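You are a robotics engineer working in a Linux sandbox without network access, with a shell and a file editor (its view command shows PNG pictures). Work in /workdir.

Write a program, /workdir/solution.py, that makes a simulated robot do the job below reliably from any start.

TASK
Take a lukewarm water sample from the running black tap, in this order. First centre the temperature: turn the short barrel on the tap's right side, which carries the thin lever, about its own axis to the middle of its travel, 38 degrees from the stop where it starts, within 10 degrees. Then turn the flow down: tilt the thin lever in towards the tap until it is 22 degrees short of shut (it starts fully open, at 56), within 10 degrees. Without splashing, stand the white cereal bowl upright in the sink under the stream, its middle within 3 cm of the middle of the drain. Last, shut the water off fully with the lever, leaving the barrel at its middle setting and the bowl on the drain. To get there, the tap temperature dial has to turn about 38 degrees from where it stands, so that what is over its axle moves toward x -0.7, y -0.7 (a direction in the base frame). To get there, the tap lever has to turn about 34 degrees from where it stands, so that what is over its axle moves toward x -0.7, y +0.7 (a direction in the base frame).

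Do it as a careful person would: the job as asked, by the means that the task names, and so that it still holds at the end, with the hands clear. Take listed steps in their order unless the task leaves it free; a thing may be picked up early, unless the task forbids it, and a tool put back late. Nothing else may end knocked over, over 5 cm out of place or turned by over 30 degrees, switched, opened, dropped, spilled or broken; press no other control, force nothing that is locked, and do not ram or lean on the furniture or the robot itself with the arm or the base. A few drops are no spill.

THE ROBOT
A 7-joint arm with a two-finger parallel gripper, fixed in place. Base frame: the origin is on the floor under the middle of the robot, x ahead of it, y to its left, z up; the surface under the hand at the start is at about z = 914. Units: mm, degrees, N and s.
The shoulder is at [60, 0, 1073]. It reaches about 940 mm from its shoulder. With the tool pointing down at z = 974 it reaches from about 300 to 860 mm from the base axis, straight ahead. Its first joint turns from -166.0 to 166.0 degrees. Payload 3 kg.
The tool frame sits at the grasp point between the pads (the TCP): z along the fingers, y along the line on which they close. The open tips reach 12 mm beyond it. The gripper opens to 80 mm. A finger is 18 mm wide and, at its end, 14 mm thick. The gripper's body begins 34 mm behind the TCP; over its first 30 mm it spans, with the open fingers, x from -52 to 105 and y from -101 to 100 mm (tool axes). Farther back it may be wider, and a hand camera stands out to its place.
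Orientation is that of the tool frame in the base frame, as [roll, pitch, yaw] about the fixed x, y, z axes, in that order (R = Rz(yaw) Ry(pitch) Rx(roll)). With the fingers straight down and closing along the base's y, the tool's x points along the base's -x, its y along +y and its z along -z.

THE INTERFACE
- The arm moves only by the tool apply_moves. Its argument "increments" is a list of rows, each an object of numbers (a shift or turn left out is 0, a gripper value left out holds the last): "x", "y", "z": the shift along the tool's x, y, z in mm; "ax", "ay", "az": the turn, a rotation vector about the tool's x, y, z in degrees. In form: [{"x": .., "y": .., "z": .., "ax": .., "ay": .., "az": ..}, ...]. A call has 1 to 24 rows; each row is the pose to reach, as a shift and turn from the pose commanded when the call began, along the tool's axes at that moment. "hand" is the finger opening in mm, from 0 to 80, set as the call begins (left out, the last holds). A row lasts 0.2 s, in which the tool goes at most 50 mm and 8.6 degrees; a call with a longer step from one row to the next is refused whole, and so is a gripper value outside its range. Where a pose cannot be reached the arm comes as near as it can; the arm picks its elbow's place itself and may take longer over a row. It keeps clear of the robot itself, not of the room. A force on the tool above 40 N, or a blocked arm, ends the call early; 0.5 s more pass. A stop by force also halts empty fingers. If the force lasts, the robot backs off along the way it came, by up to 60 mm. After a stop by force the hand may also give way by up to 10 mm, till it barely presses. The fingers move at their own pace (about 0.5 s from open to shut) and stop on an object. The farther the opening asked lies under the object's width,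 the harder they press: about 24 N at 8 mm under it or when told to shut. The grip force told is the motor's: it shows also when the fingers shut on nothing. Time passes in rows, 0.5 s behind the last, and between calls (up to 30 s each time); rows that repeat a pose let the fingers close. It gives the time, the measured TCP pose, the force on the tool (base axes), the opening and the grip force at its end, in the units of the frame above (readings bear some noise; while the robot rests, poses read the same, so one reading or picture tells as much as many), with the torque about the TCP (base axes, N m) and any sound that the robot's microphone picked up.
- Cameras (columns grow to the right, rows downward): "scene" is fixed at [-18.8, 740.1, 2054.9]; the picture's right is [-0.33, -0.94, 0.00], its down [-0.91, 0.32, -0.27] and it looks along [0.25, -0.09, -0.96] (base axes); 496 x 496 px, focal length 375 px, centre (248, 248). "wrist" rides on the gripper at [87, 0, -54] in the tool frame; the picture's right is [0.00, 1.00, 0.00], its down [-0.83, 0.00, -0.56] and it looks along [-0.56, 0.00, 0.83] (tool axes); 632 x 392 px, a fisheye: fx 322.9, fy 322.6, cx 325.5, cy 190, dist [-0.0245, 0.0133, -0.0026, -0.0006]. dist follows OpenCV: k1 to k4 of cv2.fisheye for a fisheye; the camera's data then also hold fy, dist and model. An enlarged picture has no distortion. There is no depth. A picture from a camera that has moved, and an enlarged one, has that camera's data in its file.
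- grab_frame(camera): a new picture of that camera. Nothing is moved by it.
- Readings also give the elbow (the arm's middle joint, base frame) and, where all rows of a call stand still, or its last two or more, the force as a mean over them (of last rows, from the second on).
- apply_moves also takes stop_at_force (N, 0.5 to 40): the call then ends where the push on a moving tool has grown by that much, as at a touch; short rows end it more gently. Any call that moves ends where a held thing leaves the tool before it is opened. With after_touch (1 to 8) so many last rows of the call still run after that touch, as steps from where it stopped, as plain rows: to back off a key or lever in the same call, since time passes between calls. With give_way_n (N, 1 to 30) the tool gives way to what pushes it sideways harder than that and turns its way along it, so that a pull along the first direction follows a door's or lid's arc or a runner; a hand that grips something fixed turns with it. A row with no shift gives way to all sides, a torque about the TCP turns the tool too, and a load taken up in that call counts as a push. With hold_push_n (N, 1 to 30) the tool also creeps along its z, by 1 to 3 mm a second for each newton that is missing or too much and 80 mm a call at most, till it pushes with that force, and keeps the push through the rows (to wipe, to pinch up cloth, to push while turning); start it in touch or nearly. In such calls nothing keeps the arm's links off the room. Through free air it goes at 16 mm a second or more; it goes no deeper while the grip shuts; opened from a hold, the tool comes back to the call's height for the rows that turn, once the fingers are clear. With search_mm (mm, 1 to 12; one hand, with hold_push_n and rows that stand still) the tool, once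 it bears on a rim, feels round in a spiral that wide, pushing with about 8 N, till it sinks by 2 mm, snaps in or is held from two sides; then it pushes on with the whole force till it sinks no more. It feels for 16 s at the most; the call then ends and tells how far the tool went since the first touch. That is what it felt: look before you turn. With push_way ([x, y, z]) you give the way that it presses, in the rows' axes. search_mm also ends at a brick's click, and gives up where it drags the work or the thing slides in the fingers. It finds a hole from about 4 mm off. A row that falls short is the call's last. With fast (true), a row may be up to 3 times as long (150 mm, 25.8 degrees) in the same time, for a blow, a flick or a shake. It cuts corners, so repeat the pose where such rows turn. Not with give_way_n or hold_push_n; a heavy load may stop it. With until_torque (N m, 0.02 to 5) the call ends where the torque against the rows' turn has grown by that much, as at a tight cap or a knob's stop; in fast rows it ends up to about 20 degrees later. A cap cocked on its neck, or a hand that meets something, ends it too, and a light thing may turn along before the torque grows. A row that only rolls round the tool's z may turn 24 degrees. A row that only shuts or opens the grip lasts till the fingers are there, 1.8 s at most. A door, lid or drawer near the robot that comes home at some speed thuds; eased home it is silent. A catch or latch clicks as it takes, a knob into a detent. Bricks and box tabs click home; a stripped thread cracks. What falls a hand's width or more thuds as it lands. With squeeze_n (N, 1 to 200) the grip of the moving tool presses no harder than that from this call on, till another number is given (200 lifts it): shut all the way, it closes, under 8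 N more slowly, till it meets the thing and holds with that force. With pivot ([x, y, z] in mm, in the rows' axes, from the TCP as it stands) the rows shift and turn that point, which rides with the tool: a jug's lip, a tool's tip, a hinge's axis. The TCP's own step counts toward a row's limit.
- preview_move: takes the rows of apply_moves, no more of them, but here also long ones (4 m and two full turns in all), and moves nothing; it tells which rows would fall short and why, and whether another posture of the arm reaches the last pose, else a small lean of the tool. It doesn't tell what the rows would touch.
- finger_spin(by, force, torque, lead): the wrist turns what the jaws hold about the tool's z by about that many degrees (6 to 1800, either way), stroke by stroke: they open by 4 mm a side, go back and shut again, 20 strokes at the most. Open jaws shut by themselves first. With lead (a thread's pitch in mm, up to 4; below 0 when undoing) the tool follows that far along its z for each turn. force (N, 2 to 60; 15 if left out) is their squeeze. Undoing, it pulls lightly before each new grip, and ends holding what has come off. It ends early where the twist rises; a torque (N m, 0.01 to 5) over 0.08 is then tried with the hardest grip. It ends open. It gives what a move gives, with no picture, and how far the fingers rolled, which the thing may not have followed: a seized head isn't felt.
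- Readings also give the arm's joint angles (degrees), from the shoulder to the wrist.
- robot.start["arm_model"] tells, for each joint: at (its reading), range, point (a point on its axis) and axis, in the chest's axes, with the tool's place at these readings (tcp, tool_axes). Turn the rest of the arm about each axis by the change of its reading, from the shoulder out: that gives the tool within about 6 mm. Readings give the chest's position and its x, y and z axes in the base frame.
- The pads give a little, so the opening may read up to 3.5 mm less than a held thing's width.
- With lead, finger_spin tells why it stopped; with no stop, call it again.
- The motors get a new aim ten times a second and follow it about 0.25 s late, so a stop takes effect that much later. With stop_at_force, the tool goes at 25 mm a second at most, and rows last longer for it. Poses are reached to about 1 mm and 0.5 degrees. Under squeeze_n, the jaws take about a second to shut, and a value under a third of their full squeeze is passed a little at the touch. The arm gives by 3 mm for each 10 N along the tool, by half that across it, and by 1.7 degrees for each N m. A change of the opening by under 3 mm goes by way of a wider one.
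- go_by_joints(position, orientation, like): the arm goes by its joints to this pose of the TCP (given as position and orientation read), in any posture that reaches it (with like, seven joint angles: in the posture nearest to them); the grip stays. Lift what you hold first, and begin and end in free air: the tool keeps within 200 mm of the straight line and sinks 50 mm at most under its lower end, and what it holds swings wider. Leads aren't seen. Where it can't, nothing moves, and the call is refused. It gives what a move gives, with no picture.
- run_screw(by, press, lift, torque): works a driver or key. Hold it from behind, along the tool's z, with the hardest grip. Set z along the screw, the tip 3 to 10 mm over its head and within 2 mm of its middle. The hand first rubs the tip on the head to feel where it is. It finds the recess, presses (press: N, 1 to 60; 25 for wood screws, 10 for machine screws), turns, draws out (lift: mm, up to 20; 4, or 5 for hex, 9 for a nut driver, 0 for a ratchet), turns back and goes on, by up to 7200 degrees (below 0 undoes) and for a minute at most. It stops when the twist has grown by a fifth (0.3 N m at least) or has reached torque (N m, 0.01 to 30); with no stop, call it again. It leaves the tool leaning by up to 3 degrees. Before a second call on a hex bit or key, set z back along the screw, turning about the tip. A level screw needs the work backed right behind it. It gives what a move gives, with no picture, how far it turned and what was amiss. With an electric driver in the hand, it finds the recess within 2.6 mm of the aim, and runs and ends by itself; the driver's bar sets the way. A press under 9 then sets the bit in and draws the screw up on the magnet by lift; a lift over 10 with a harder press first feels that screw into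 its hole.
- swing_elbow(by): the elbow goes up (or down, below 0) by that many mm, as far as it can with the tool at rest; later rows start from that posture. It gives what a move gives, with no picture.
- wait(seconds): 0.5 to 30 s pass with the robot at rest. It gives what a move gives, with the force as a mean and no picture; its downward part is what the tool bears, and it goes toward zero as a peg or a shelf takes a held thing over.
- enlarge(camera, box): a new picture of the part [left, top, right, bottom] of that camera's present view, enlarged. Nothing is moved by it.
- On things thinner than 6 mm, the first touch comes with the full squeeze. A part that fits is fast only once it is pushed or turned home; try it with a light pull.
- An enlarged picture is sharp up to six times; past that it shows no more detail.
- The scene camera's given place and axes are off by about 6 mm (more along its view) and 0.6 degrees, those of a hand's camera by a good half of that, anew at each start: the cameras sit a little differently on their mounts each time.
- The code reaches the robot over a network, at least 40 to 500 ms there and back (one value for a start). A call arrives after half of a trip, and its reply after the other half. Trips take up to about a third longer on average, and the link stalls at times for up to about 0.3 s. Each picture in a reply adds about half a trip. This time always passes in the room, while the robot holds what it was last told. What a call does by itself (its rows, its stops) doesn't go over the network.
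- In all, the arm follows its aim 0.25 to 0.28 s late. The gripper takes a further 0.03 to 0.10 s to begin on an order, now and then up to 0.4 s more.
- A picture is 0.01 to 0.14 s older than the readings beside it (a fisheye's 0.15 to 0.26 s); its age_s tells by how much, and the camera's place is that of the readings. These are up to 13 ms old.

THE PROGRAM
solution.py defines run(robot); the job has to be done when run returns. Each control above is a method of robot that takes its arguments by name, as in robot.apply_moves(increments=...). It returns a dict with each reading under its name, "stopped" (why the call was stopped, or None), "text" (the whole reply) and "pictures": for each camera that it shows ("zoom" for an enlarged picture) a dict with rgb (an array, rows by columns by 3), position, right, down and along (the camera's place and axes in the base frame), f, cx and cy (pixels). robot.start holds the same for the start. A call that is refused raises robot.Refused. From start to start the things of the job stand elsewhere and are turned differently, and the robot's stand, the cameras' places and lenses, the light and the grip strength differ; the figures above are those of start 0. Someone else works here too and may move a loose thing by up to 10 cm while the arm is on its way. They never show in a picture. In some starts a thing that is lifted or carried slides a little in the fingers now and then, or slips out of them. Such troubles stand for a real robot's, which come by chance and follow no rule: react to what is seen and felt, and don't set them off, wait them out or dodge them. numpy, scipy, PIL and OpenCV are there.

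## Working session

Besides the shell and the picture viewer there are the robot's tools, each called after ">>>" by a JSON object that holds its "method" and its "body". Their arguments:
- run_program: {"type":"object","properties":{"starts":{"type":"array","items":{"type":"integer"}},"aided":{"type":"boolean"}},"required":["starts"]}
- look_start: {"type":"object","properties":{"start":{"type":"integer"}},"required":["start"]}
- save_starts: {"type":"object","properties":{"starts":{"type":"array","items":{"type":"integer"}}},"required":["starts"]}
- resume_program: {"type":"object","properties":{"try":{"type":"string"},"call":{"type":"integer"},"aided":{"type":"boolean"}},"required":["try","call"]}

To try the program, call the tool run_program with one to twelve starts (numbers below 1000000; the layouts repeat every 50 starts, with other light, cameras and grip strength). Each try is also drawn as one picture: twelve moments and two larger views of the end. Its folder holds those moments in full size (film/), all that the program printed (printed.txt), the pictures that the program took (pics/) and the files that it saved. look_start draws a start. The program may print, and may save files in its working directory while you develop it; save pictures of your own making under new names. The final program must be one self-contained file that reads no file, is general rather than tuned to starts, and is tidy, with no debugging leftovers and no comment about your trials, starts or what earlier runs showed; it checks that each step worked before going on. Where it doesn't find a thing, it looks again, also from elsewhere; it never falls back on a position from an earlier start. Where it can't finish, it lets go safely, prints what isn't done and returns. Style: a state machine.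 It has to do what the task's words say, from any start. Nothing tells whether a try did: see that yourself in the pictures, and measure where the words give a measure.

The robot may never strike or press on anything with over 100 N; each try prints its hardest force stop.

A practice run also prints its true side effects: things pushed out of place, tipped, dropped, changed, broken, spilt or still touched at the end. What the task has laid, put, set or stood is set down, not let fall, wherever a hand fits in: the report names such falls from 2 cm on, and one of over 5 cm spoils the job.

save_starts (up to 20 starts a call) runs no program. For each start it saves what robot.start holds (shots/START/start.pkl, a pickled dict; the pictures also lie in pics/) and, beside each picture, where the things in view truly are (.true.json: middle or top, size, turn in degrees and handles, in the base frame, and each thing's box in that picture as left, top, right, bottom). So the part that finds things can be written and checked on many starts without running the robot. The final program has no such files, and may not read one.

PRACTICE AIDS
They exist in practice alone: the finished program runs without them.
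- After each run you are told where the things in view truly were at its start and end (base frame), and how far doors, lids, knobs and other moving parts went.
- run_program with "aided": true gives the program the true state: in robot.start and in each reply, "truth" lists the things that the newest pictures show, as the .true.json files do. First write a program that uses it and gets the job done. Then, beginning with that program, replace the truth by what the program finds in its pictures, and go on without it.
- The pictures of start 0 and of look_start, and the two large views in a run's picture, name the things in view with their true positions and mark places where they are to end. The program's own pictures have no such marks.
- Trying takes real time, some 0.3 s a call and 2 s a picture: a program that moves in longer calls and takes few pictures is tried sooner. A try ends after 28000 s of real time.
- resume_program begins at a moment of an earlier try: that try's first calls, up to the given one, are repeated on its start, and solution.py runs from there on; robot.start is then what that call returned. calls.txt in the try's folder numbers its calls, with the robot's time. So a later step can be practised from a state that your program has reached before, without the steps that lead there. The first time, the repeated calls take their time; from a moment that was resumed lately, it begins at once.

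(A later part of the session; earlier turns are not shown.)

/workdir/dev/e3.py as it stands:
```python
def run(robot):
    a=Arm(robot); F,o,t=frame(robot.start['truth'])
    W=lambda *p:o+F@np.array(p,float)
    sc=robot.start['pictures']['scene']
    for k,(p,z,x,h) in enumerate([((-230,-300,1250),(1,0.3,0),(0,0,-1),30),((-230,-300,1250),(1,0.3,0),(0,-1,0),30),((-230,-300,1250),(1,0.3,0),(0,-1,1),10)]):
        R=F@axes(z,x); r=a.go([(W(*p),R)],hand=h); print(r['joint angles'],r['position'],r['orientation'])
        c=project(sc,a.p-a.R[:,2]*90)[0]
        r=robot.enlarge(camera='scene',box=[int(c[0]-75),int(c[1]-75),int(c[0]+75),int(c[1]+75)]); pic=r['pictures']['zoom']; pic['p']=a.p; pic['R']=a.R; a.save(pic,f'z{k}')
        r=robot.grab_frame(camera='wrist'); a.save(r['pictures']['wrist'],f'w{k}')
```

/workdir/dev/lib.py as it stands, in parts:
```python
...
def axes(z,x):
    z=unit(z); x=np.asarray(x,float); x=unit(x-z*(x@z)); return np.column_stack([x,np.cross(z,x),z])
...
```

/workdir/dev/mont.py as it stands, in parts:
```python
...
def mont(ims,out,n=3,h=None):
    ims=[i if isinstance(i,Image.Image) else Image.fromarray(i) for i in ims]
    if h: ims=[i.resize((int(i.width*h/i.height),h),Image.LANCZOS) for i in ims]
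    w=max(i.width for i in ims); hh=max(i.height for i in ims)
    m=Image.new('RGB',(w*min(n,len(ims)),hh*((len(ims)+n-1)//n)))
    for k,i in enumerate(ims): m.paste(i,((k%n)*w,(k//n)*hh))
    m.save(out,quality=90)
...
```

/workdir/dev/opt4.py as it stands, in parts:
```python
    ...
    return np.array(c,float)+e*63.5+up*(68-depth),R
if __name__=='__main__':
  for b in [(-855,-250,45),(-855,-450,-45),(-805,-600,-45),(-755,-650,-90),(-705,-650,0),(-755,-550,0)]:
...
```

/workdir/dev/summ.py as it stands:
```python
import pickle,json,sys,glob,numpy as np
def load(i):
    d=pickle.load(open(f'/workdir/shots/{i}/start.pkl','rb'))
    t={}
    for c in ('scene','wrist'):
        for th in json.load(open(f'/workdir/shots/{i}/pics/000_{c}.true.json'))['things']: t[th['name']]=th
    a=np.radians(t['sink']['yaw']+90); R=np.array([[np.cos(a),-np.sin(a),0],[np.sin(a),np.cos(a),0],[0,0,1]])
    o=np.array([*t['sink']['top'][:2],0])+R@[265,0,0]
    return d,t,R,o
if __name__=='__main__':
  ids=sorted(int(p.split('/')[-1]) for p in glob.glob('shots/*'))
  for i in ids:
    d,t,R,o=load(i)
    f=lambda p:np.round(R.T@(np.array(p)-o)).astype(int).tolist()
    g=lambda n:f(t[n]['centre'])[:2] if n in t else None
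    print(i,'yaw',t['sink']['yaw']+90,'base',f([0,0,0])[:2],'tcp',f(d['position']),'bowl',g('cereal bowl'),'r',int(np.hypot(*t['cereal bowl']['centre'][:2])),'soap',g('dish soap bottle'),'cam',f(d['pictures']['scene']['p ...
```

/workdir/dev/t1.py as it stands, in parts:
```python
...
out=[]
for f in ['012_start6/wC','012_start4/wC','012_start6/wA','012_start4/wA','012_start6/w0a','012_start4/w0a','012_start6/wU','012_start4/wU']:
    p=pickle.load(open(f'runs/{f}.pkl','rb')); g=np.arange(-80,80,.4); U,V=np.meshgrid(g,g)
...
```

View /workdir/dev/a.jpg

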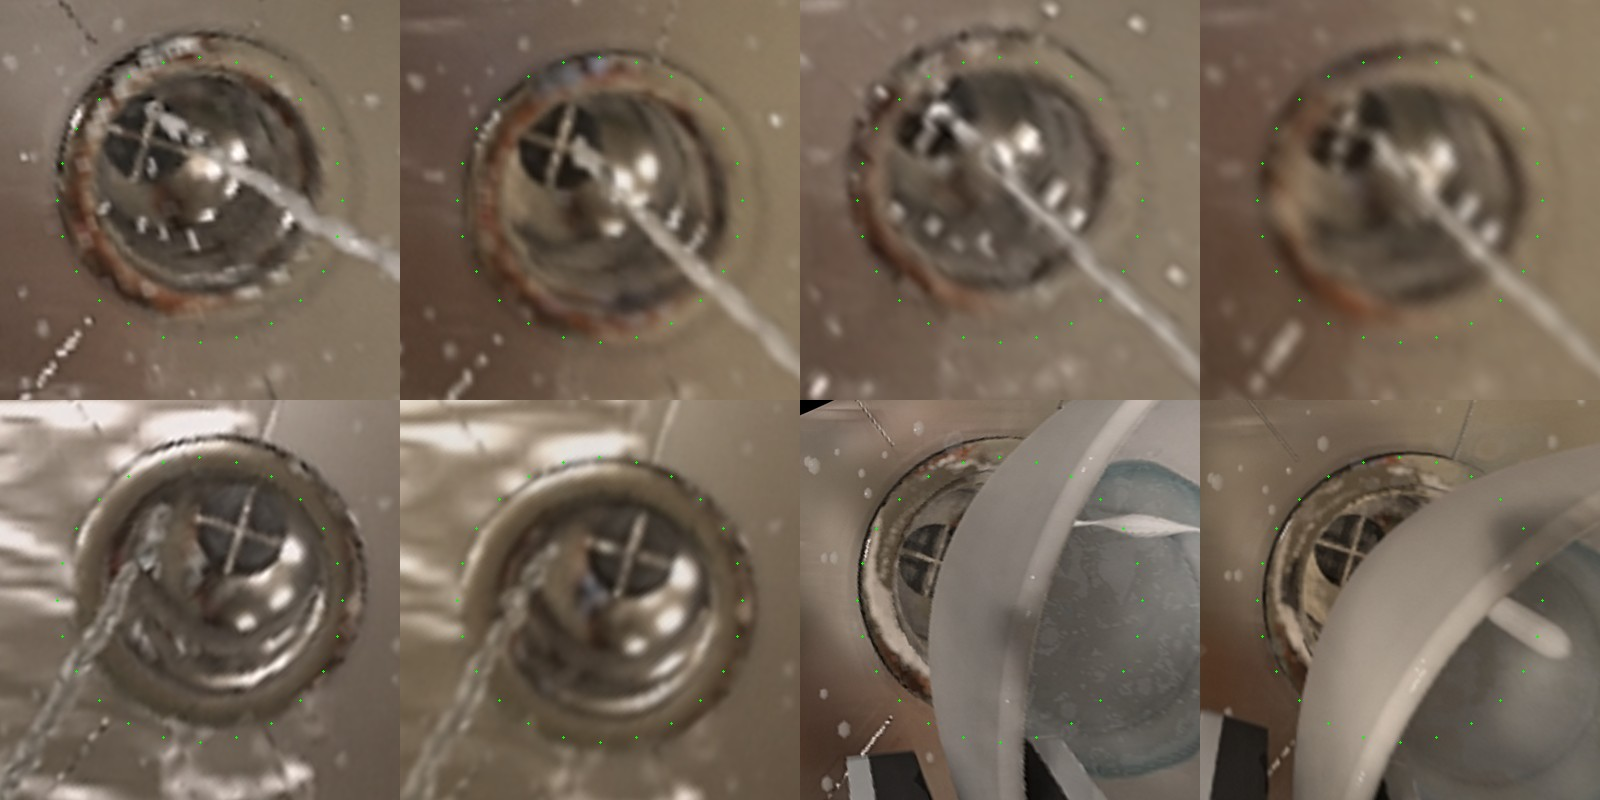

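```bash
cd /workdir; cat > dev/see.py <<'E'
"""Takes a lukewarm water sample: centre the tap's barrel, turn the flow down,
stand the bowl on the drain, shut the water off.

Lengths are in mm and angles in degrees.  Most geometry is given in the sink frame: its
origin is on the floor under the tap, u points to the wall, v to the left and z up.
"""
import cv2
import numpy as np
from scipy.optimize import least_squares
from scipy.spatial.transform import Rotation

UP = np.array([0.0, 0.0, 1.0])

# Shapes in the sink frame.  A rod is (one end, other end, radius).
COUNTER_Z, BASIN_Z = 914.0, 695.0
NECK = [(0, -4.5, 1019), (0, -4.5, 1133), (-9, -6, 1161), (-36, -10, 1180), (-75, -15, 1188),
        (-114, -21, 1185), (-145, -25, 1173), (-164, -28, 1158), (-172, -29, 1129)]
TAP = [((0, -4.5, 914), (0, -4.5, 920.7), 26.3), ((0, -4.5, 920.7), (0, -4.5, 1019), 22.9),
       ((0, -4.5, 975), (0, -76.8, 975), 22.5)] + [(a, b, 11.7) for a, b in zip(NECK, NECK[1:])]
AXLE = np.array([0.0, -67.0, 975.0])
LEVER_HINGE, LEVER_LENGTH, LEVER_RADIUS = 9.0, 62.0, 5.1
DRAIN, DRAIN_RADII = np.array([-165.0, 0.0]), (43.0, 59.0)


def unit(v):
    v = np.asarray(v, float)
    return v / np.maximum(np.linalg.norm(v, axis=-1, keepdims=True), 1e-9)


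def turn(vector):
    """Rotation matrix of a rotation vector."""
    return Rotation.from_rotvec(vector, degrees=True).as_matrix()


def heading(azimuth, dip=0.0):
    """Unit vector at an azimuth, dipping below the level."""
    a, d = np.radians(azimuth), np.radians(dip)
    return np.stack([np.cos(a) * np.cos(d), np.sin(a) * np.cos(d), -np.sin(d) + 0 * a], axis=-1)


def axes_from(z, x):
    """Axes (as columns) with this z, and x as near to the given one as can be."""
    z = unit(z)
    x = unit(np.asarray(x, float) - z * np.dot(x, z))
    return np.column_stack([x, np.cross(z, x), z])


def circle(centre, axis, radius, count):
    frame = axes_from(axis, np.eye(3)[np.argmin(np.abs(axis))])
    return np.asarray(centre) + radius * heading(np.arange(count) * 360 / count) @ frame.T


def grid(*ranges):
    return np.stack(np.meshgrid(*ranges, indexing="ij"), axis=-1).reshape(-1, len(ranges))


def lever_line(tilt, dial):
    """Hinge and direction of the lever, tilted out from shut, on the barrel turned from its stop."""
    radial = np.array([-np.sin(np.radians(dial)), 0.0, np.cos(np.radians(dial))])
    return AXLE + LEVER_HINGE * radial, radial * np.cos(np.radians(tilt)) - [0, np.sin(np.radians(tilt)), 0]


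def lever_rod(tilt, dial):
    hinge, way = lever_line(tilt, dial)
    return hinge, hinge + LEVER_LENGTH * way, LEVER_RADIUS


class Frame:
    """An origin and axes in the base frame."""

    def __init__(self, origin, axes):
        self.origin, self.axes = np.asarray(origin, float), np.asarray(axes, float)

    def out(self, points):
        return np.asarray(points, float) @ self.axes.T + self.origin

    def into(self, points):
        return (np.asarray(points, float) - self.origin) @ self.axes

    def moved(self, shift, rotation=(0, 0, 0)):
        """This frame shifted along and turned about its own axes."""
        return Frame(self.out(shift), self.axes @ turn(rotation))


class View:
    """A picture and the camera that took it; `free` marks the pixels that the hand doesn't hide."""

    def __init__(self, picture, tool=None, opening=80.0, mount=np.zeros(6)):
        self.rgb = cv2.GaussianBlur(picture["rgb"].astype(np.float32), (0, 0), 0.7)
        self.grey = self.rgb.mean(axis=2)
        self.focal = np.array([picture["f"], picture.get("fy", picture["f"])])
        self.centre = np.array([picture["cx"], picture["cy"]]) - 0.5
        self.dist = picture["dist"] if picture.get("model") == "fisheye" else None
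        self.given = Frame(picture["position"], np.column_stack([picture[k] for k in ("right", "down", "along")]))
        self.remount(mount)
        self.free = np.ones(self.grey.shape, np.uint8)
        if tool is not None:
            self.hide_hand(tool, opening)
        self.free = cv2.erode(self.free, np.ones((5, 5)), borderValue=0)

    def remount(self, mount):
        self.camera = self.given.moved(mount[:3], mount[3:])

    def hide_hand(self, tool, opening):
        gap = opening / 2
        boxes = [grid((-12, 12), side * (gap + np.array(ys)), zs) for side in (-1, 1)
                 for ys, zs in (((-3, 17), (-13, 15)), ((0, 30), (-34, -10)))]
        boxes += [grid((-20, 20), (y, y + 26), (-50, -32)) for y in range(-104, 104, 26)]
        for corners in boxes:
            self.fill(self.free, tool.out(corners), 0)
        rows, columns = np.indices(self.grey.shape)
        self.free[np.hypot(columns - self.centre[0], rows - self.centre[1]) > 335] = 0

    def fill(self, mask, points, value=1):
        """Paint the convex outline of the points."""
        hull = cv2.convexHull(np.round(np.clip(self.project(points), -2000, 2000) * 8).astype(np.int32))
        cv2.fillConvexPoly(mask, hull, value, shift=3)

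    def project(self, points):
        p = self.camera.into(points)
        if self.dist is None:
            scale = 1 / np.maximum(p[..., 2], 1.0)
        else:
            off = np.maximum(np.hypot(p[..., 0], p[..., 1]), 1e-9)
            angle = np.minimum(np.arctan2(off, p[..., 2]), 1.5)
            scale = angle * np.polyval([*self.dist[::-1], 1.0], angle ** 2) / off
        return self.centre + self.focal * p[..., :2] * scale[..., None]

    @staticmethod
    def sample(image, pixels):
        """Values at rows of pixels (n, m, 2); zero outside the picture."""
        return cv2.remap(image, pixels.astype(np.float32), None, cv2.INTER_LINEAR)

    def shows(self, pixels):
        return self.sample(self.free, pixels.reshape(-1, *pixels.shape[-2:])).reshape(pixels.shape[:-1]) > 0

    def normals(self, points, tangents, inner):
        """Pixels of outline points, and the outline's normals there, pointing away from `inner`."""
        pixels = self.project(points)
        normals = unit(self.project(points + tangents) - pixels)[:, ::-1] * [1, -1]
        return pixels, normals * np.sign(np.sum(normals * (pixels - self.project(inner)), axis=1))[:, None]

    def edges(self, pixels, normals, reach, dark_inside):
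        """The best edge within `reach` pixels along each normal: its offset and its contrast."""
        offsets = np.arange(-reach - 1, reach + 1.1, 0.5)
        lines = pixels[:, None] + normals[:, None] * offsets[:, None]
        colours = self.sample(self.rgb, lines)
        step = colours[:, 4:] - colours[:, :-4]
        step = step.mean(axis=2) if dark_inside else np.sqrt((step ** 2).mean(axis=2))
        level = (colours[:, 4:] + colours[:, :-4]).mean(axis=2) / 2 + 15
        contrast = step / level * self.shows(lines)[:, 2:-2]
        rows = np.arange(len(pixels))
        best = np.argmax(contrast * (1 - 0.4 * (offsets[2:-2] / reach) ** 2), axis=1)
        near = np.clip(best[:, None] + np.arange(-3, 4), 0, step.shape[1] - 1)
        weights = np.maximum(step[rows[:, None], near], 1e-3) ** 4
        return np.sum(offsets[2:-2][near] * weights, axis=1) / weights.sum(axis=1), contrast[rows, best]


def rod_outline(view, frame, rods, others=()):
    """Points (in `frame`) on the outline that rods show in a view, with their pixels and normals."""
    eye = frame.into(view.camera.origin)
    mask = np.zeros(view.grey.shape, np.uint8)
    for a, b, radius in (*rods, *others):
        way = np.subtract(b, a)
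        view.fill(mask, frame.out(np.vstack([circle(a, way, radius, 24), circle(b, way, radius, 24)])))
    parts = []
    for a, b, radius in rods:
        a, b = np.array(a, float), np.array(b, float)
        local = axes_from(b - a, eye - a)
        lean = radius / np.dot(eye - a, local[:, 0])
        count = max(1, int(np.linalg.norm(b - a) / 5))
        spine = a + (b - a) * (np.arange(count)[:, None] + 0.5) / count
        for side in (-1, 1):
            rim = radius * local @ [lean, side * np.sqrt(1 - lean ** 2), 0]
            parts.append(np.hstack([spine + rim, np.tile(local[:, 2], (count, 1)), spine]))
        for end in (a, b):
            ring = circle(end, b - a, radius, int(radius * 1.3) + 4)
            parts.append(np.hstack([ring, np.cross(local[:, 2], ring - end) / radius, np.tile(end, (len(ring), 1))]))
    points, tangents, inner = np.hsplit(np.vstack(parts), 3)
    pixels, normals = view.normals(frame.out(points), tangents @ frame.axes.T, frame.out(inner))
    across = pixels[:, None] + normals[:, None] * np.array([[1.5], [4.0]])
    keep = ~view.sample(mask, across).any(axis=1) & view.shows(across).all(axis=1)
    return points[keep], pixels[keep], normals[keep]


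def dark_contrast(view, pixels, normals, gap):
    """How much darker it is inside than outside each of several outlines (n, m, 2); 0 to 1."""
    inside, outside = (view.sample(view.grey, pixels + side * gap * normals) + 8 for side in (-1, 1))
    return np.mean(np.clip(np.log(outside / inside), -0.3, 0.8) * view.shows(pixels), axis=1) / 0.8


def snap_to_tap(view, sink, lever):
    """Search round a rough sink frame for the place where the tap's outline fits the view best."""
    points, _, normals = rod_outline(view, sink, TAP, [lever_rod(*lever)])
    if len(points) < 40:
        return sink, 0.0
    for span, yaws, gap in ((40, np.arange(-4, 5, 2.0), 4), (6, np.arange(-1.5, 2, 0.5), 2.5)):
        shifts = grid(np.linspace(-span, span, 17), np.linspace(-span, span, 17), [0.0])
        scores = np.array([dark_contrast(view, view.project(sink.out(shifts[:, None] + points @ turn(UP * yaw).T)),
                                         normals, gap) for yaw in yaws])
        k, n = np.unravel_index(scores.argmax(), scores.shape)
        sink = sink.moved(shifts[n], UP * yaws[k])
    return sink, scores.max()


def fit_tap(views, sink, lever, mount, reaches=(6, 4, 2, 2)):
    """Fit the sink frame and the hand camera's mounting error to the tap's outline in several views.

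    Returns both, and for each view the share of the outline that was found where it belongs."""
    rough = Frame([*sink.origin[:2], 0.0], sink.axes)
    spread = np.array([30, 30, 1.0, 5, 3, 3, 3, 0.3, 0.3, 0.3, 0.5])
    x = np.r_[0, 0, sink.origin[2], 0, mount, 0]

    def place(x):
        for view in views:
            view.remount(x[4:10])
        return rough.moved(x[:3], UP * x[3])

    def misses(x):
        frame = place(x)
        return [np.sum((view.project(frame.out(points)) - found) * normals, axis=1) + x[10]
                for view, (points, found, normals, _) in zip(views, matches)]

    for reach in reaches:
        frame, matches = place(x), []
        for view in views:
            points, pixels, normals = rod_outline(view, frame, TAP, [lever_rod(*lever)])
            offsets, contrast = view.edges(pixels, normals, reach, True)
            matches.append((points, pixels + normals * offsets[:, None], normals, np.clip(contrast / 0.4, 0, 1)))
        weights = np.concatenate([m[3] for m in matches])
        x = least_squares(lambda x: np.r_[soften(np.concatenate(misses(x)), reach / 4) * weights, x / spread],
                          x, x_scale=spread, max_nfev=15).x
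    shares = [np.sum((np.abs(miss) < 1.5) & (m[3] > 0.3)) / max(len(miss), 30) for miss, m in zip(misses(x), matches)]
    return place(x), x[4:10], shares


def soften(misses, scale):
    """Residuals whose squares grow only slowly beyond `scale`, so that false edges count little."""
    return np.sign(misses) * scale * np.sqrt(np.log1p((misses / scale) ** 2))
E
cat > dev/t2.py <<'E'
import sys,pickle,time,glob; sys.path.insert(0,'dev')
from see import *; from mont import mont
np.set_printoptions(precision=2,suppress=True,linewidth=200)
def ld(run,t,mount=np.zeros(6)):
    p=pickle.load(open(f'runs/{run}/w{t}.pkl','rb')); v=View(p,Frame(p['p'],p['R']) if 'dist' in p else None,p['opening'],mount); v.p=p; return v
def true(v): return Frame(v.p['o'],v.p['F'])
def err(fr,T): return np.r_[T.into(fr.origin),Rotation.from_matrix(T.axes.T@fr.axes).as_rotvec(degrees=True)[2]]
def draw(v,px,off=None,nrm=None,k=2):
    im=cv2.resize(np.clip(v.p['rgb']*1.4*(.6+.4*v.free[...,None]),0,255).astype(np.uint8),None,fx=k,fy=k,interpolation=cv2.INTER_CUBIC)
    for i,q in enumerate(px):
        cv2.circle(im,tuple(np.round((q+.5)*k-.5).astype(int)),1,(0,255,0) if off is None or abs(off[i])<1 else (255,0,0) if off[i]>0 else (0,128,255),-1)
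    return im
if __name__=='__main__':
  out=[]
  for run in ('012_start6','012_start4'):
    V={t:ld(run,t) for t in ('A','B','C','D','0a')}; T=true(V['A'])
    t0=time.time(); s,sc=snap_to_tap(V['A'],T.moved([15,-20,0],[0,0,2]),(56,0)); print(run,'snap',err(s,T),sc,time.time()-t0)
    for names in (['A'],['A','D'],['A','D','0a'],['A','C','D','0a'],['A','B','C','D','0a']):
        t0=time.time(); fr,m,sh=fit_tap([V[n] for n in names],s,(56,0),np.zeros(6),(10,6,4,2,2)); print(names,err(fr,T),m,np.array(sh),round(time.time()-t0,2))
    for n in ('A','D','0a'):
        P,px,nr=rod_outline(V[n],fr,TAP+[lever_rod(56,0)]); off,c=V[n].edges(px,nr,3,True); out.append(draw(V[n],px,off))
  mont(out,'dev/a.jpg',2,620)
E
python3 dev/t2.py
```

```text
012_start6 snap [-9.26 -6.46  0.    1.  ] 0.9354392 0.18947315216064453
['A'] [ 1.04 -1.66 -0.27 -1.28] [ 0.02  1.93 -1.42 -0.05  0.02  0.01] [0.96] 0.21
['A', 'D'] [-3.35 -3.84 -0.14 -0.88] [ 0.03 -0.18 -3.16 -0.07  0.1   0.08] [0.96 0.9 ] 0.33
['A', 'D', '0a'] [ 2.44 -0.96  0.48 -0.89] [ 0.67  1.02  1.5  -0.31 -0.01  0.21] [0.94 0.86 0.86] 0.44
['A', 'C', 'D', '0a'] [ 2.17 -1.03  0.59 -0.93] [ 0.76  1.31  1.3  -0.28 -0.02  0.19] [0.94 0.83 0.86 0.85] 0.57
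['A', 'B', 'C', 'D', '0a'] [ 0.28 -1.81  1.96 -0.35] [ 1.16  3.67 -0.16 -0.08 -0.02  0.18] [0.94 0.82 0.78 0.85 0.89] 0.87
012_start4 snap [ 6.05  2.67  0.   -1.  ] 0.9717273 0.1589672565460205
['A'] [ 1.35 -0.96 -0.01 -1.06] [ 0.    0.13 -0.02  0.12  0.03  0.05] [0.98] 0.1
['A', 'D'] [-1.25 -1.2   0.25 -0.76] [-0.17 -3.02 -1.83 -0.06  0.17  0.05] [0.96 0.88] 0.16
['A', 'D', '0a'] [ 1.19  1.93  0.83 -0.81] [ 2.   -1.95  0.77 -0.17  0.08  0.07] [0.95 0.88 0.87] 0.5
['A', 'C', 'D', '0a'] [-0.14  1.29  1.88 -0.79] [ 2.28 -0.67  0.15 -0.11  0.05 -0.03] [0.96 0.96 0.87 0.85] 0.49
['A', 'B', 'C', 'D', '0a'] [-1.38  0.78  2.97 -0.27] [ 2.68  0.98 -0.88  0.05  0.04  0.02] [0.95 0.88 0.97 0.87 0.88] 0.5
```

View /workdir/dev/a.jpg

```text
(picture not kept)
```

```bash
cd /workdir; cat > dev/t3.py <<'E'
from t2 import *
out=[]
for run,t in (('012_start6','C'),('012_start4','C'),('012_start6','V'),('012_start4','V')):
    v=ld(run,t); k=4; im=cv2.resize(np.clip(v.p['rgb']*1.6,0,255).astype(np.uint8),None,fx=k,fy=k,interpolation=cv2.INTER_CUBIC); T=Frame(v.p['p'],v.p['R']); g=v.p['opening']/2
    for s in (-1,1):
        for P in grid((-9,9),s*(g+np.array([0,8])),(-9,12)): cv2.circle(im,tuple(np.round((v.project(T.out(P))+.5)*k).astype(int)),3,(0,255,0) if P[0]>0 else (255,0,0),-1)
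    out.append(im[250*k:370*k,120*k:520*k])
mont(out,'dev/a.jpg',1)
E
cd /workdir; PYTHONPATH=dev python3 dev/t3.py
```

```text
Traceback (most recent call last):
  File "/workdir/dev/t3.py", line 1, in <module>
    from t2 import *
  File "/workdir/dev/t2.py", line 2, in <module>
    from see import *; from mont import mont
    ^^^^^^^^^^^^^^^^^
  File "/workdir/dev/see.py", line 7, in <module>
    import cv2
ModuleNotFoundError: No module named 'cv2'
```

View /workdir/dev/a.jpg

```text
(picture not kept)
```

```bash
cd /workdir; python3 dev/t3.py && echo ok
```

```text
ok
```

View /workdir/dev/a.jpg

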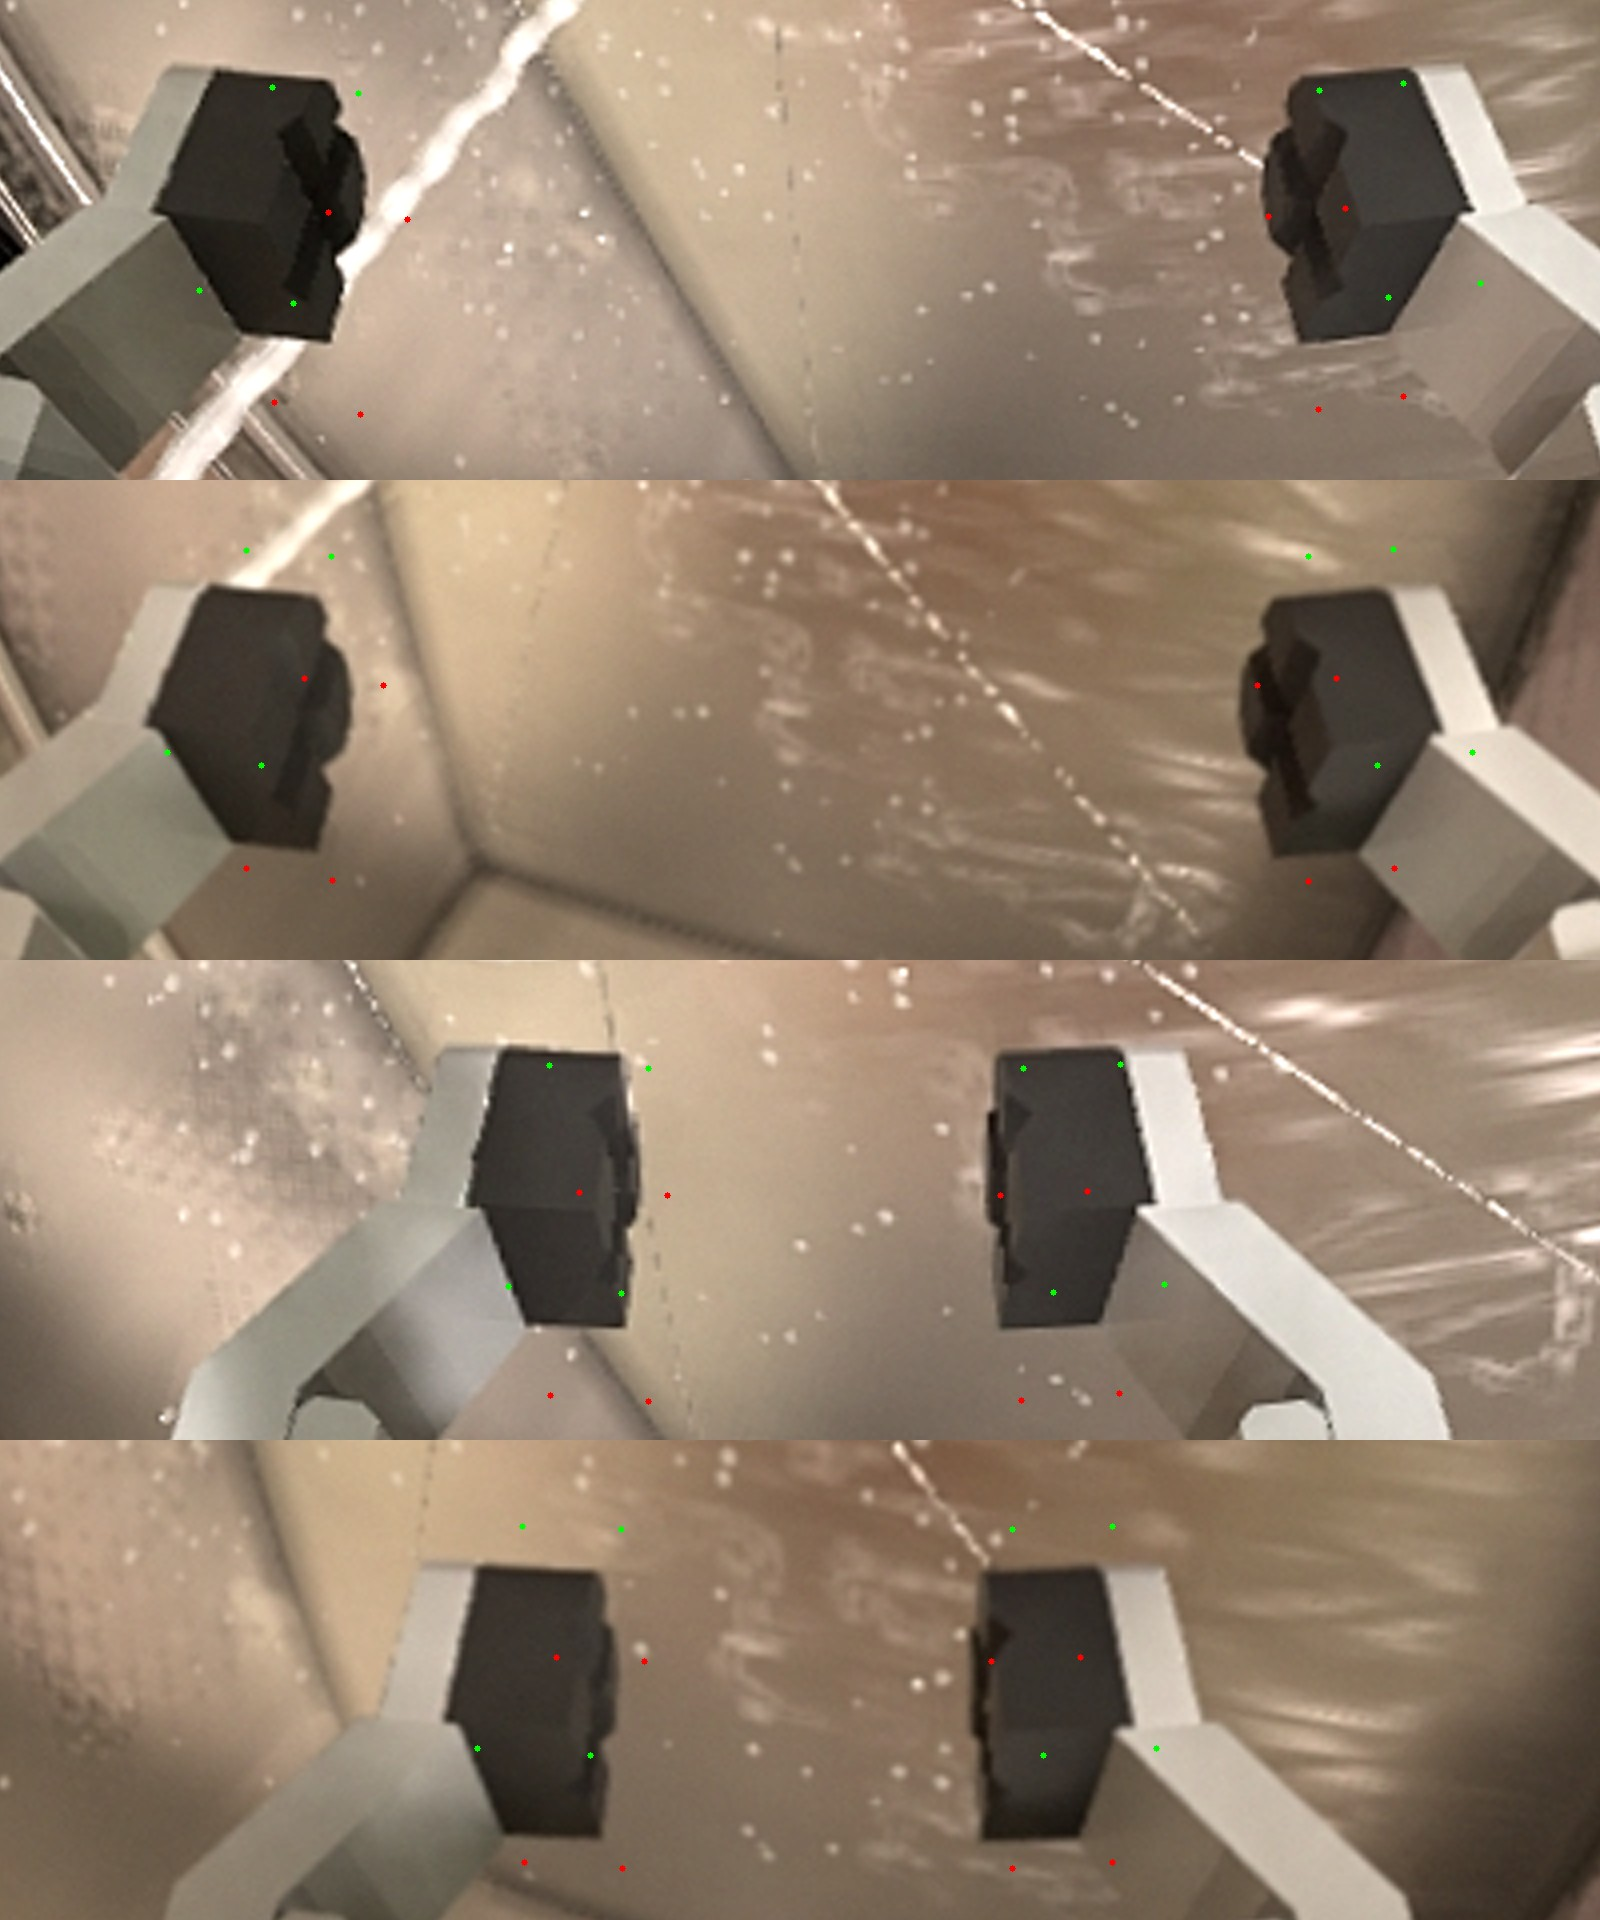

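```bash
cd /workdir; cat > dev/cal.py <<'E'
from t2 import *
import see, json, os
from summ import load
from scipy.sparse import lil_matrix
MT=np.column_stack([[0,1,0],[-0.8272,0,-0.5618],[-0.5618,0,0.8272]])
def toolof(p,start):
    d=load(start)[0]; w=d['pictures']['wrist']; R=Rotation.from_euler('xyz',d['orientation'],degrees=True).as_matrix(); C0=np.column_stack([w['right'],w['down'],w['along']])
    C=np.column_stack([p['right'],p['down'],p['along']]); Rt=C@C0.T@R; Rt=Rotation.from_matrix(Rt).as_matrix()
    return Frame(p['position']-Rt@R.T@(w['position']-np.array(d['position'])),Rt)
D=[]
def add(start,p,op,lev,drain=True,tap=True,wide=None):
    tool=toolof(wide or p,start); v=View(p,tool,op); v.p=p; v.tool=tool; v.op=op
    if wide is not None: v.free[:]=1; v.hide_hand(tool,op) if False else None
    _,_,F,o=load(start); D.append(dict(s=start,v=v,T=Frame(o,F),lev=lev,drain=drain,tap=tap,pads=wide is None))
L=lambda f:pickle.load(open(f,'rb'))
for run in sorted(glob.glob('runs/*/wA.pkl')):
    run=os.path.dirname(run); s=int(run.split('start')[1])
    for t in ('A','B','C','D','0a','0d','1a','1d','X','2a','2d'):
        if not os.path.exists(f'{run}/w{t}.pkl'): continue
        p=L(f'{run}/w{t}.pkl'); add(s,p,p['opening'],(p['true']['tap lever']['now'],p['true']['tap temperature dial']['now']),t in('A','B','C','0a','1a'))
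for f in sorted(glob.glob('runs/00[34]_start3/w[0-4].pkl')): add(3,L(f),80,(56,0))
for s in range(36): add(s,load(s)[0]['pictures']['wrist'],80,(56,0),False,False)
S=sorted({d['s'] for d in D}); NV=11
P0=dict(bv=-4.5,z0=916,z1=922,fr=26.3,br=22.9,z2=1021,de=-76.8,dr=22.3,nr=11.7,sw=8.5,ll=62,lr=5.1,pa=9,py0=0,py1=8,py2=8,pz0=-5,pz1=12,du=-165,dv=0,dz=695,r0=43,r1=59)
pl=np.array([(0,1133),(3,1150),(12,1164),(25,1175),(45,1183),(75,1188),(112,1185),(142,1175),(160,1162),(170,1146),(174,1128)],float)
for i,(a,b) in enumerate(pl): P0[f'n{i}']=0
nn=unit(np.gradient(pl,axis=0))[:,::-1]*[-1,1]; P0['nend']=0
if os.path.exists('dev/cal.json'): J=json.load(open('dev/cal.json'))
else: J=dict(p={},m={})
K=list(P0)
def neck(p):
    q=pl+nn*np.array([p[f'n{i}'] for i in range(NV)])[:,None]; q[0,0]=0; q[-1,1]+=p['nend']; e=heading(180+p['sw'])
    return [np.array([0,p['bv'],p['z2']])]+[np.array([0,p['bv'],z])+e*r for r,z in q]
def rods(p,lev):
    bv=p['bv']; N=neck(p); h,w=lever_line(*lev)
    return [((0,bv,p['z0']),(0,bv,p['z1']),p['fr']),((0,bv,p['z1']),(0,bv,p['z2']),p['br']),((0,bv,975),(0,p['de'],975),p['dr'])]+[(a,b,p['nr']) for a,b in zip(N,N[1:])]+[(h,h+w*p['ll'],p['lr'])]
def pads(p,op):
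    c=np.array([(p['pa'],p['py0'],p['pz1']),(p['pa'],p['py2'],p['pz1']),(p['pa'],p['py1'],p['pz0']),(-p['pa'],p['py1'],p['pz0']),(-p['pa'],p['py0'],p['pz0'])])+[0,op/2,0]
    t=np.linspace(.25,.75,4)[:,None,None]; P=(c[:-1]+t*np.diff(c,axis=0)).reshape(-1,3); T=np.tile(unit(np.diff(c,axis=0)),(4,1)); I=np.tile([0,op/2+3,3],(len(P),1))
    return [np.vstack([a,a*[1,-1,1]]) for a in (P,T,I)]
def drain(p):
    h=heading(np.arange(0,360,10.)); c=np.array([p['du'],p['dv'],p['dz']])
    return np.vstack([c+h*p['r0'],c+h*p['r1']]),np.tile(np.cross(UP,h),(2,1)),np.tile(c,(72,1))
x=np.r_[[J['p'].get(k,P0[k]) for k in K],np.concatenate([J['m'].get(str(s),np.zeros(10)) for s in S])]
sp=np.r_[[5.]*len(K),np.tile([3,3,3,.3,.3,.3,.3,.3,.02,.5],len(S))]; x0=np.r_[[P0[k] for k in K],np.zeros(10*len(S))]
def setup(x,d):
    m=x[len(K)+10*S.index(d['s']):][:10]; d['v'].remount(m[:6]); return d['T'].moved([m[6],m[7],0],[0,0,m[8]]),m[9]
def pts(p,d,fr):
    o=[]
    if 'ri' in d:
        R=rods(p,d['lev']); A=np.array([r[0] for r in R],float)[d['ri']]; B=np.array([r[1] for r in R],float)[d['ri']]; r=np.array([r[2] for r in R])[d['ri']]
        o.append(fr.out(A+(B-A)*d['t'][:,None]+d['n']*r[:,None]))
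    if d['pads']: o.append(d['v'].tool.out(pads(p,d['v'].op)[0]))
    if d['drain']: o.append(fr.out(drain(p)[0]))
    return np.vstack(o)
def res1(x,d):
    fr,b=setup(x,d); return np.sum((d['v'].project(pts(dict(zip(K,x)),d,fr))-d['found'])*d['nrm'],1)+b*d['dark']
for reach in ([14,8,5,3,2,2] if not J['p'] else [10,5,3,2]):
    p=dict(zip(K,x))
    for d in D:
        v=d['v']; fr,_=setup(x,d); F=[];N=[];W=[];B=[];KD=[]
        def use(px,nr,dark,ok,k):
            off,c=v.edges(px,nr,reach,dark); F.append(px+nr*off[:,None]); N.append(nr); W.append(np.clip(c/.4,0,1)*ok); B.append(np.full(len(px),float(dark))); KD.append(np.full(len(px),k))
        d.pop('ri',None)
        if d['tap']:
            R=rods(p,d['lev']); P,px,nr=rod_outline(v,fr,R)
            if len(P)>10:
                A=np.array([r[0] for r in R],float); E=np.array([r[1] for r in R],float)-A; t=np.einsum('prk,rk->pr',P[:,None]-A,E)/(E*E).sum(1); rad=P[:,None]-A-t[...,None]*E
                e=abs(np.linalg.norm(rad,axis=2)-[r[2] for r in R])+100*((t<-1e-6)|(t>1+1e-6)); i=e.argmin(1); j=np.arange(len(P)); d['ri']=i; d['t']=t[j,i]; d['n']=unit(rad[j,i]); use(px,nr,True,1,0)
        if d['pads']:
            P,T,I=pads(p,v.op); px,nr=v.normals(v.tool.out(P),T@v.tool.axes.T,v.tool.out(I)); f=v.free; v.free=np.ones_like(f); use(px,nr,True,1,1); v.free=f
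        if d['drain']:
            P,T,I=drain(p); px,nr=v.normals(fr.out(P),T@fr.axes.T,fr.out(I)); use(px,nr,False,.7,2)
        d.update(found=np.vstack(F),nrm=np.vstack(N),w=np.concatenate(W),dark=np.concatenate(B),kind=np.concatenate(KD))
    for it in range(3):
        H=np.diag(1/sp**2); g=-(x-x0)/sp**2
        for d in D:
            idx=[i for i,k in enumerate(K) if d['tap'] or k[0]=='p']+list(len(K)+10*S.index(d['s'])+np.arange(10)); r=res1(x,d); Jm=np.column_stack([(res1(x+1e-3*(np.arange(len(x))==i),d)-r)/1e-3 for i in idx])
            w=d['w']**2/(1+(r/(reach/4))**2); H[np.ix_(idx,idx)]+=Jm.T@(Jm*w[:,None]); g[idx]-=Jm.T@(w*r)
        x=x+np.linalg.solve(H,g)
    print(reach,[round(float(np.median(np.abs(np.concatenate([res1(x,d)[(d['kind']==k)&(d['w']>.3)] for d in D])))),3) for k in range(3)])
p=dict(zip(K,x)); print({k:round(float(v),2) for k,v in p.items()}); print(np.round(neck(p),1).tolist())
M=x[len(K):].reshape(-1,10)
for s,m in zip(S,M):
    if any(d['tap'] and d['s']==s for d in D): print(s,m)
print('mean',M.mean(0),'sd',M.std(0),'max',abs(M).max(0))
json.dump(dict(p=p,m={str(s):m.tolist() for s,m in zip(S,M)}),open('dev/cal.json','w'))
out=[]
for d in [D[i] for i in (0,2,3,4,11+2,11+6)]:
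    fr,_=setup(x,d); out.append(draw(d['v'],d['v'].project(pts(p,d,fr)),-res1(x,d)*(d['w']>.1)*1.5))
mont(out,'dev/a.jpg',2,620)
E
time python3 dev/cal.py
```

```text
14 [0.543, 0.66, 3.739]
8 [0.46, 0.473, 2.892]
5 [0.449, 0.288, 1.952]
3 [0.438, 0.21, 1.366]
2 [0.442, 0.171, 0.976]
2 [0.442, 0.187, 0.949]
{'bv': -4.78, 'z0': 916.74, 'z1': 919.01, 'fr': 27.05, 'br': 22.85, 'z2': 1024.95, 'de': -77.33, 'dr': 22.06, 'nr': 11.81, 'sw': 8.18, 'll': 61.97, 'lr': 5.4, 'pa': 9.61, 'py0': 0.78, 'py1': 8.92, 'py2': 8.99, 'pz0': -5.6, 'pz1': 8.42, 'du': -168.91, 'dv': -4.47, 'dz': 694.77, 'r0': 39.81, 'r1': 49.18, 'n0': -7.08, 'n1': 0.14, 'n2': 0.21, 'n3': -1.38, 'n4': -1.49, 'n5': -0.38, 'n6': 0.96, 'n7': 2.79, 'n8': 4.29, 'n9': 4.17, 'n10': -0.59, 'nend': 1.08}
[[0.0, -4.8, 1024.9], [0.0, -4.8, 1131.8], [-2.8, -5.2, 1150.1], [-11.7, -6.5, 1164.1], [-25.4, -8.4, 1173.8], [-44.9, -11.2, 1181.6], [-74.2, -15.5, 1187.6], [-111.0, -20.7, 1185.9], [-141.7, -25.2, 1177.5], [-161.4, -28.0, 1165.0], [-172.1, -29.5, 1147.6], [-171.7, -29.5, 1129.0]]
3 [ 1.34 -2.22  3.35 -0.12 -0.33 -0.18  0.13  0.16  0.01 -0.41]
4 [ 1.48 -0.14 -0.2   0.19  0.08  0.12  0.76  0.76  0.   -0.25]
6 [ 1.14  1.71  0.52 -0.19 -0.02  0.12  1.5  -0.64  0.   -0.16]
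mean [-0.38 -0.35 -0.1   0.01 -0.03 -0.    0.07  0.01  0.   -0.03] sd [1.7  2.2  4.17 0.07 0.08 0.14 0.27 0.17 0.   0.13] max [ 5.13  6.11 10.16  0.19  0.33  0.37  1.5   0.76  0.01  0.41]
real	0m21.792s
user	0m19.768s
sys	0m1.052s
```

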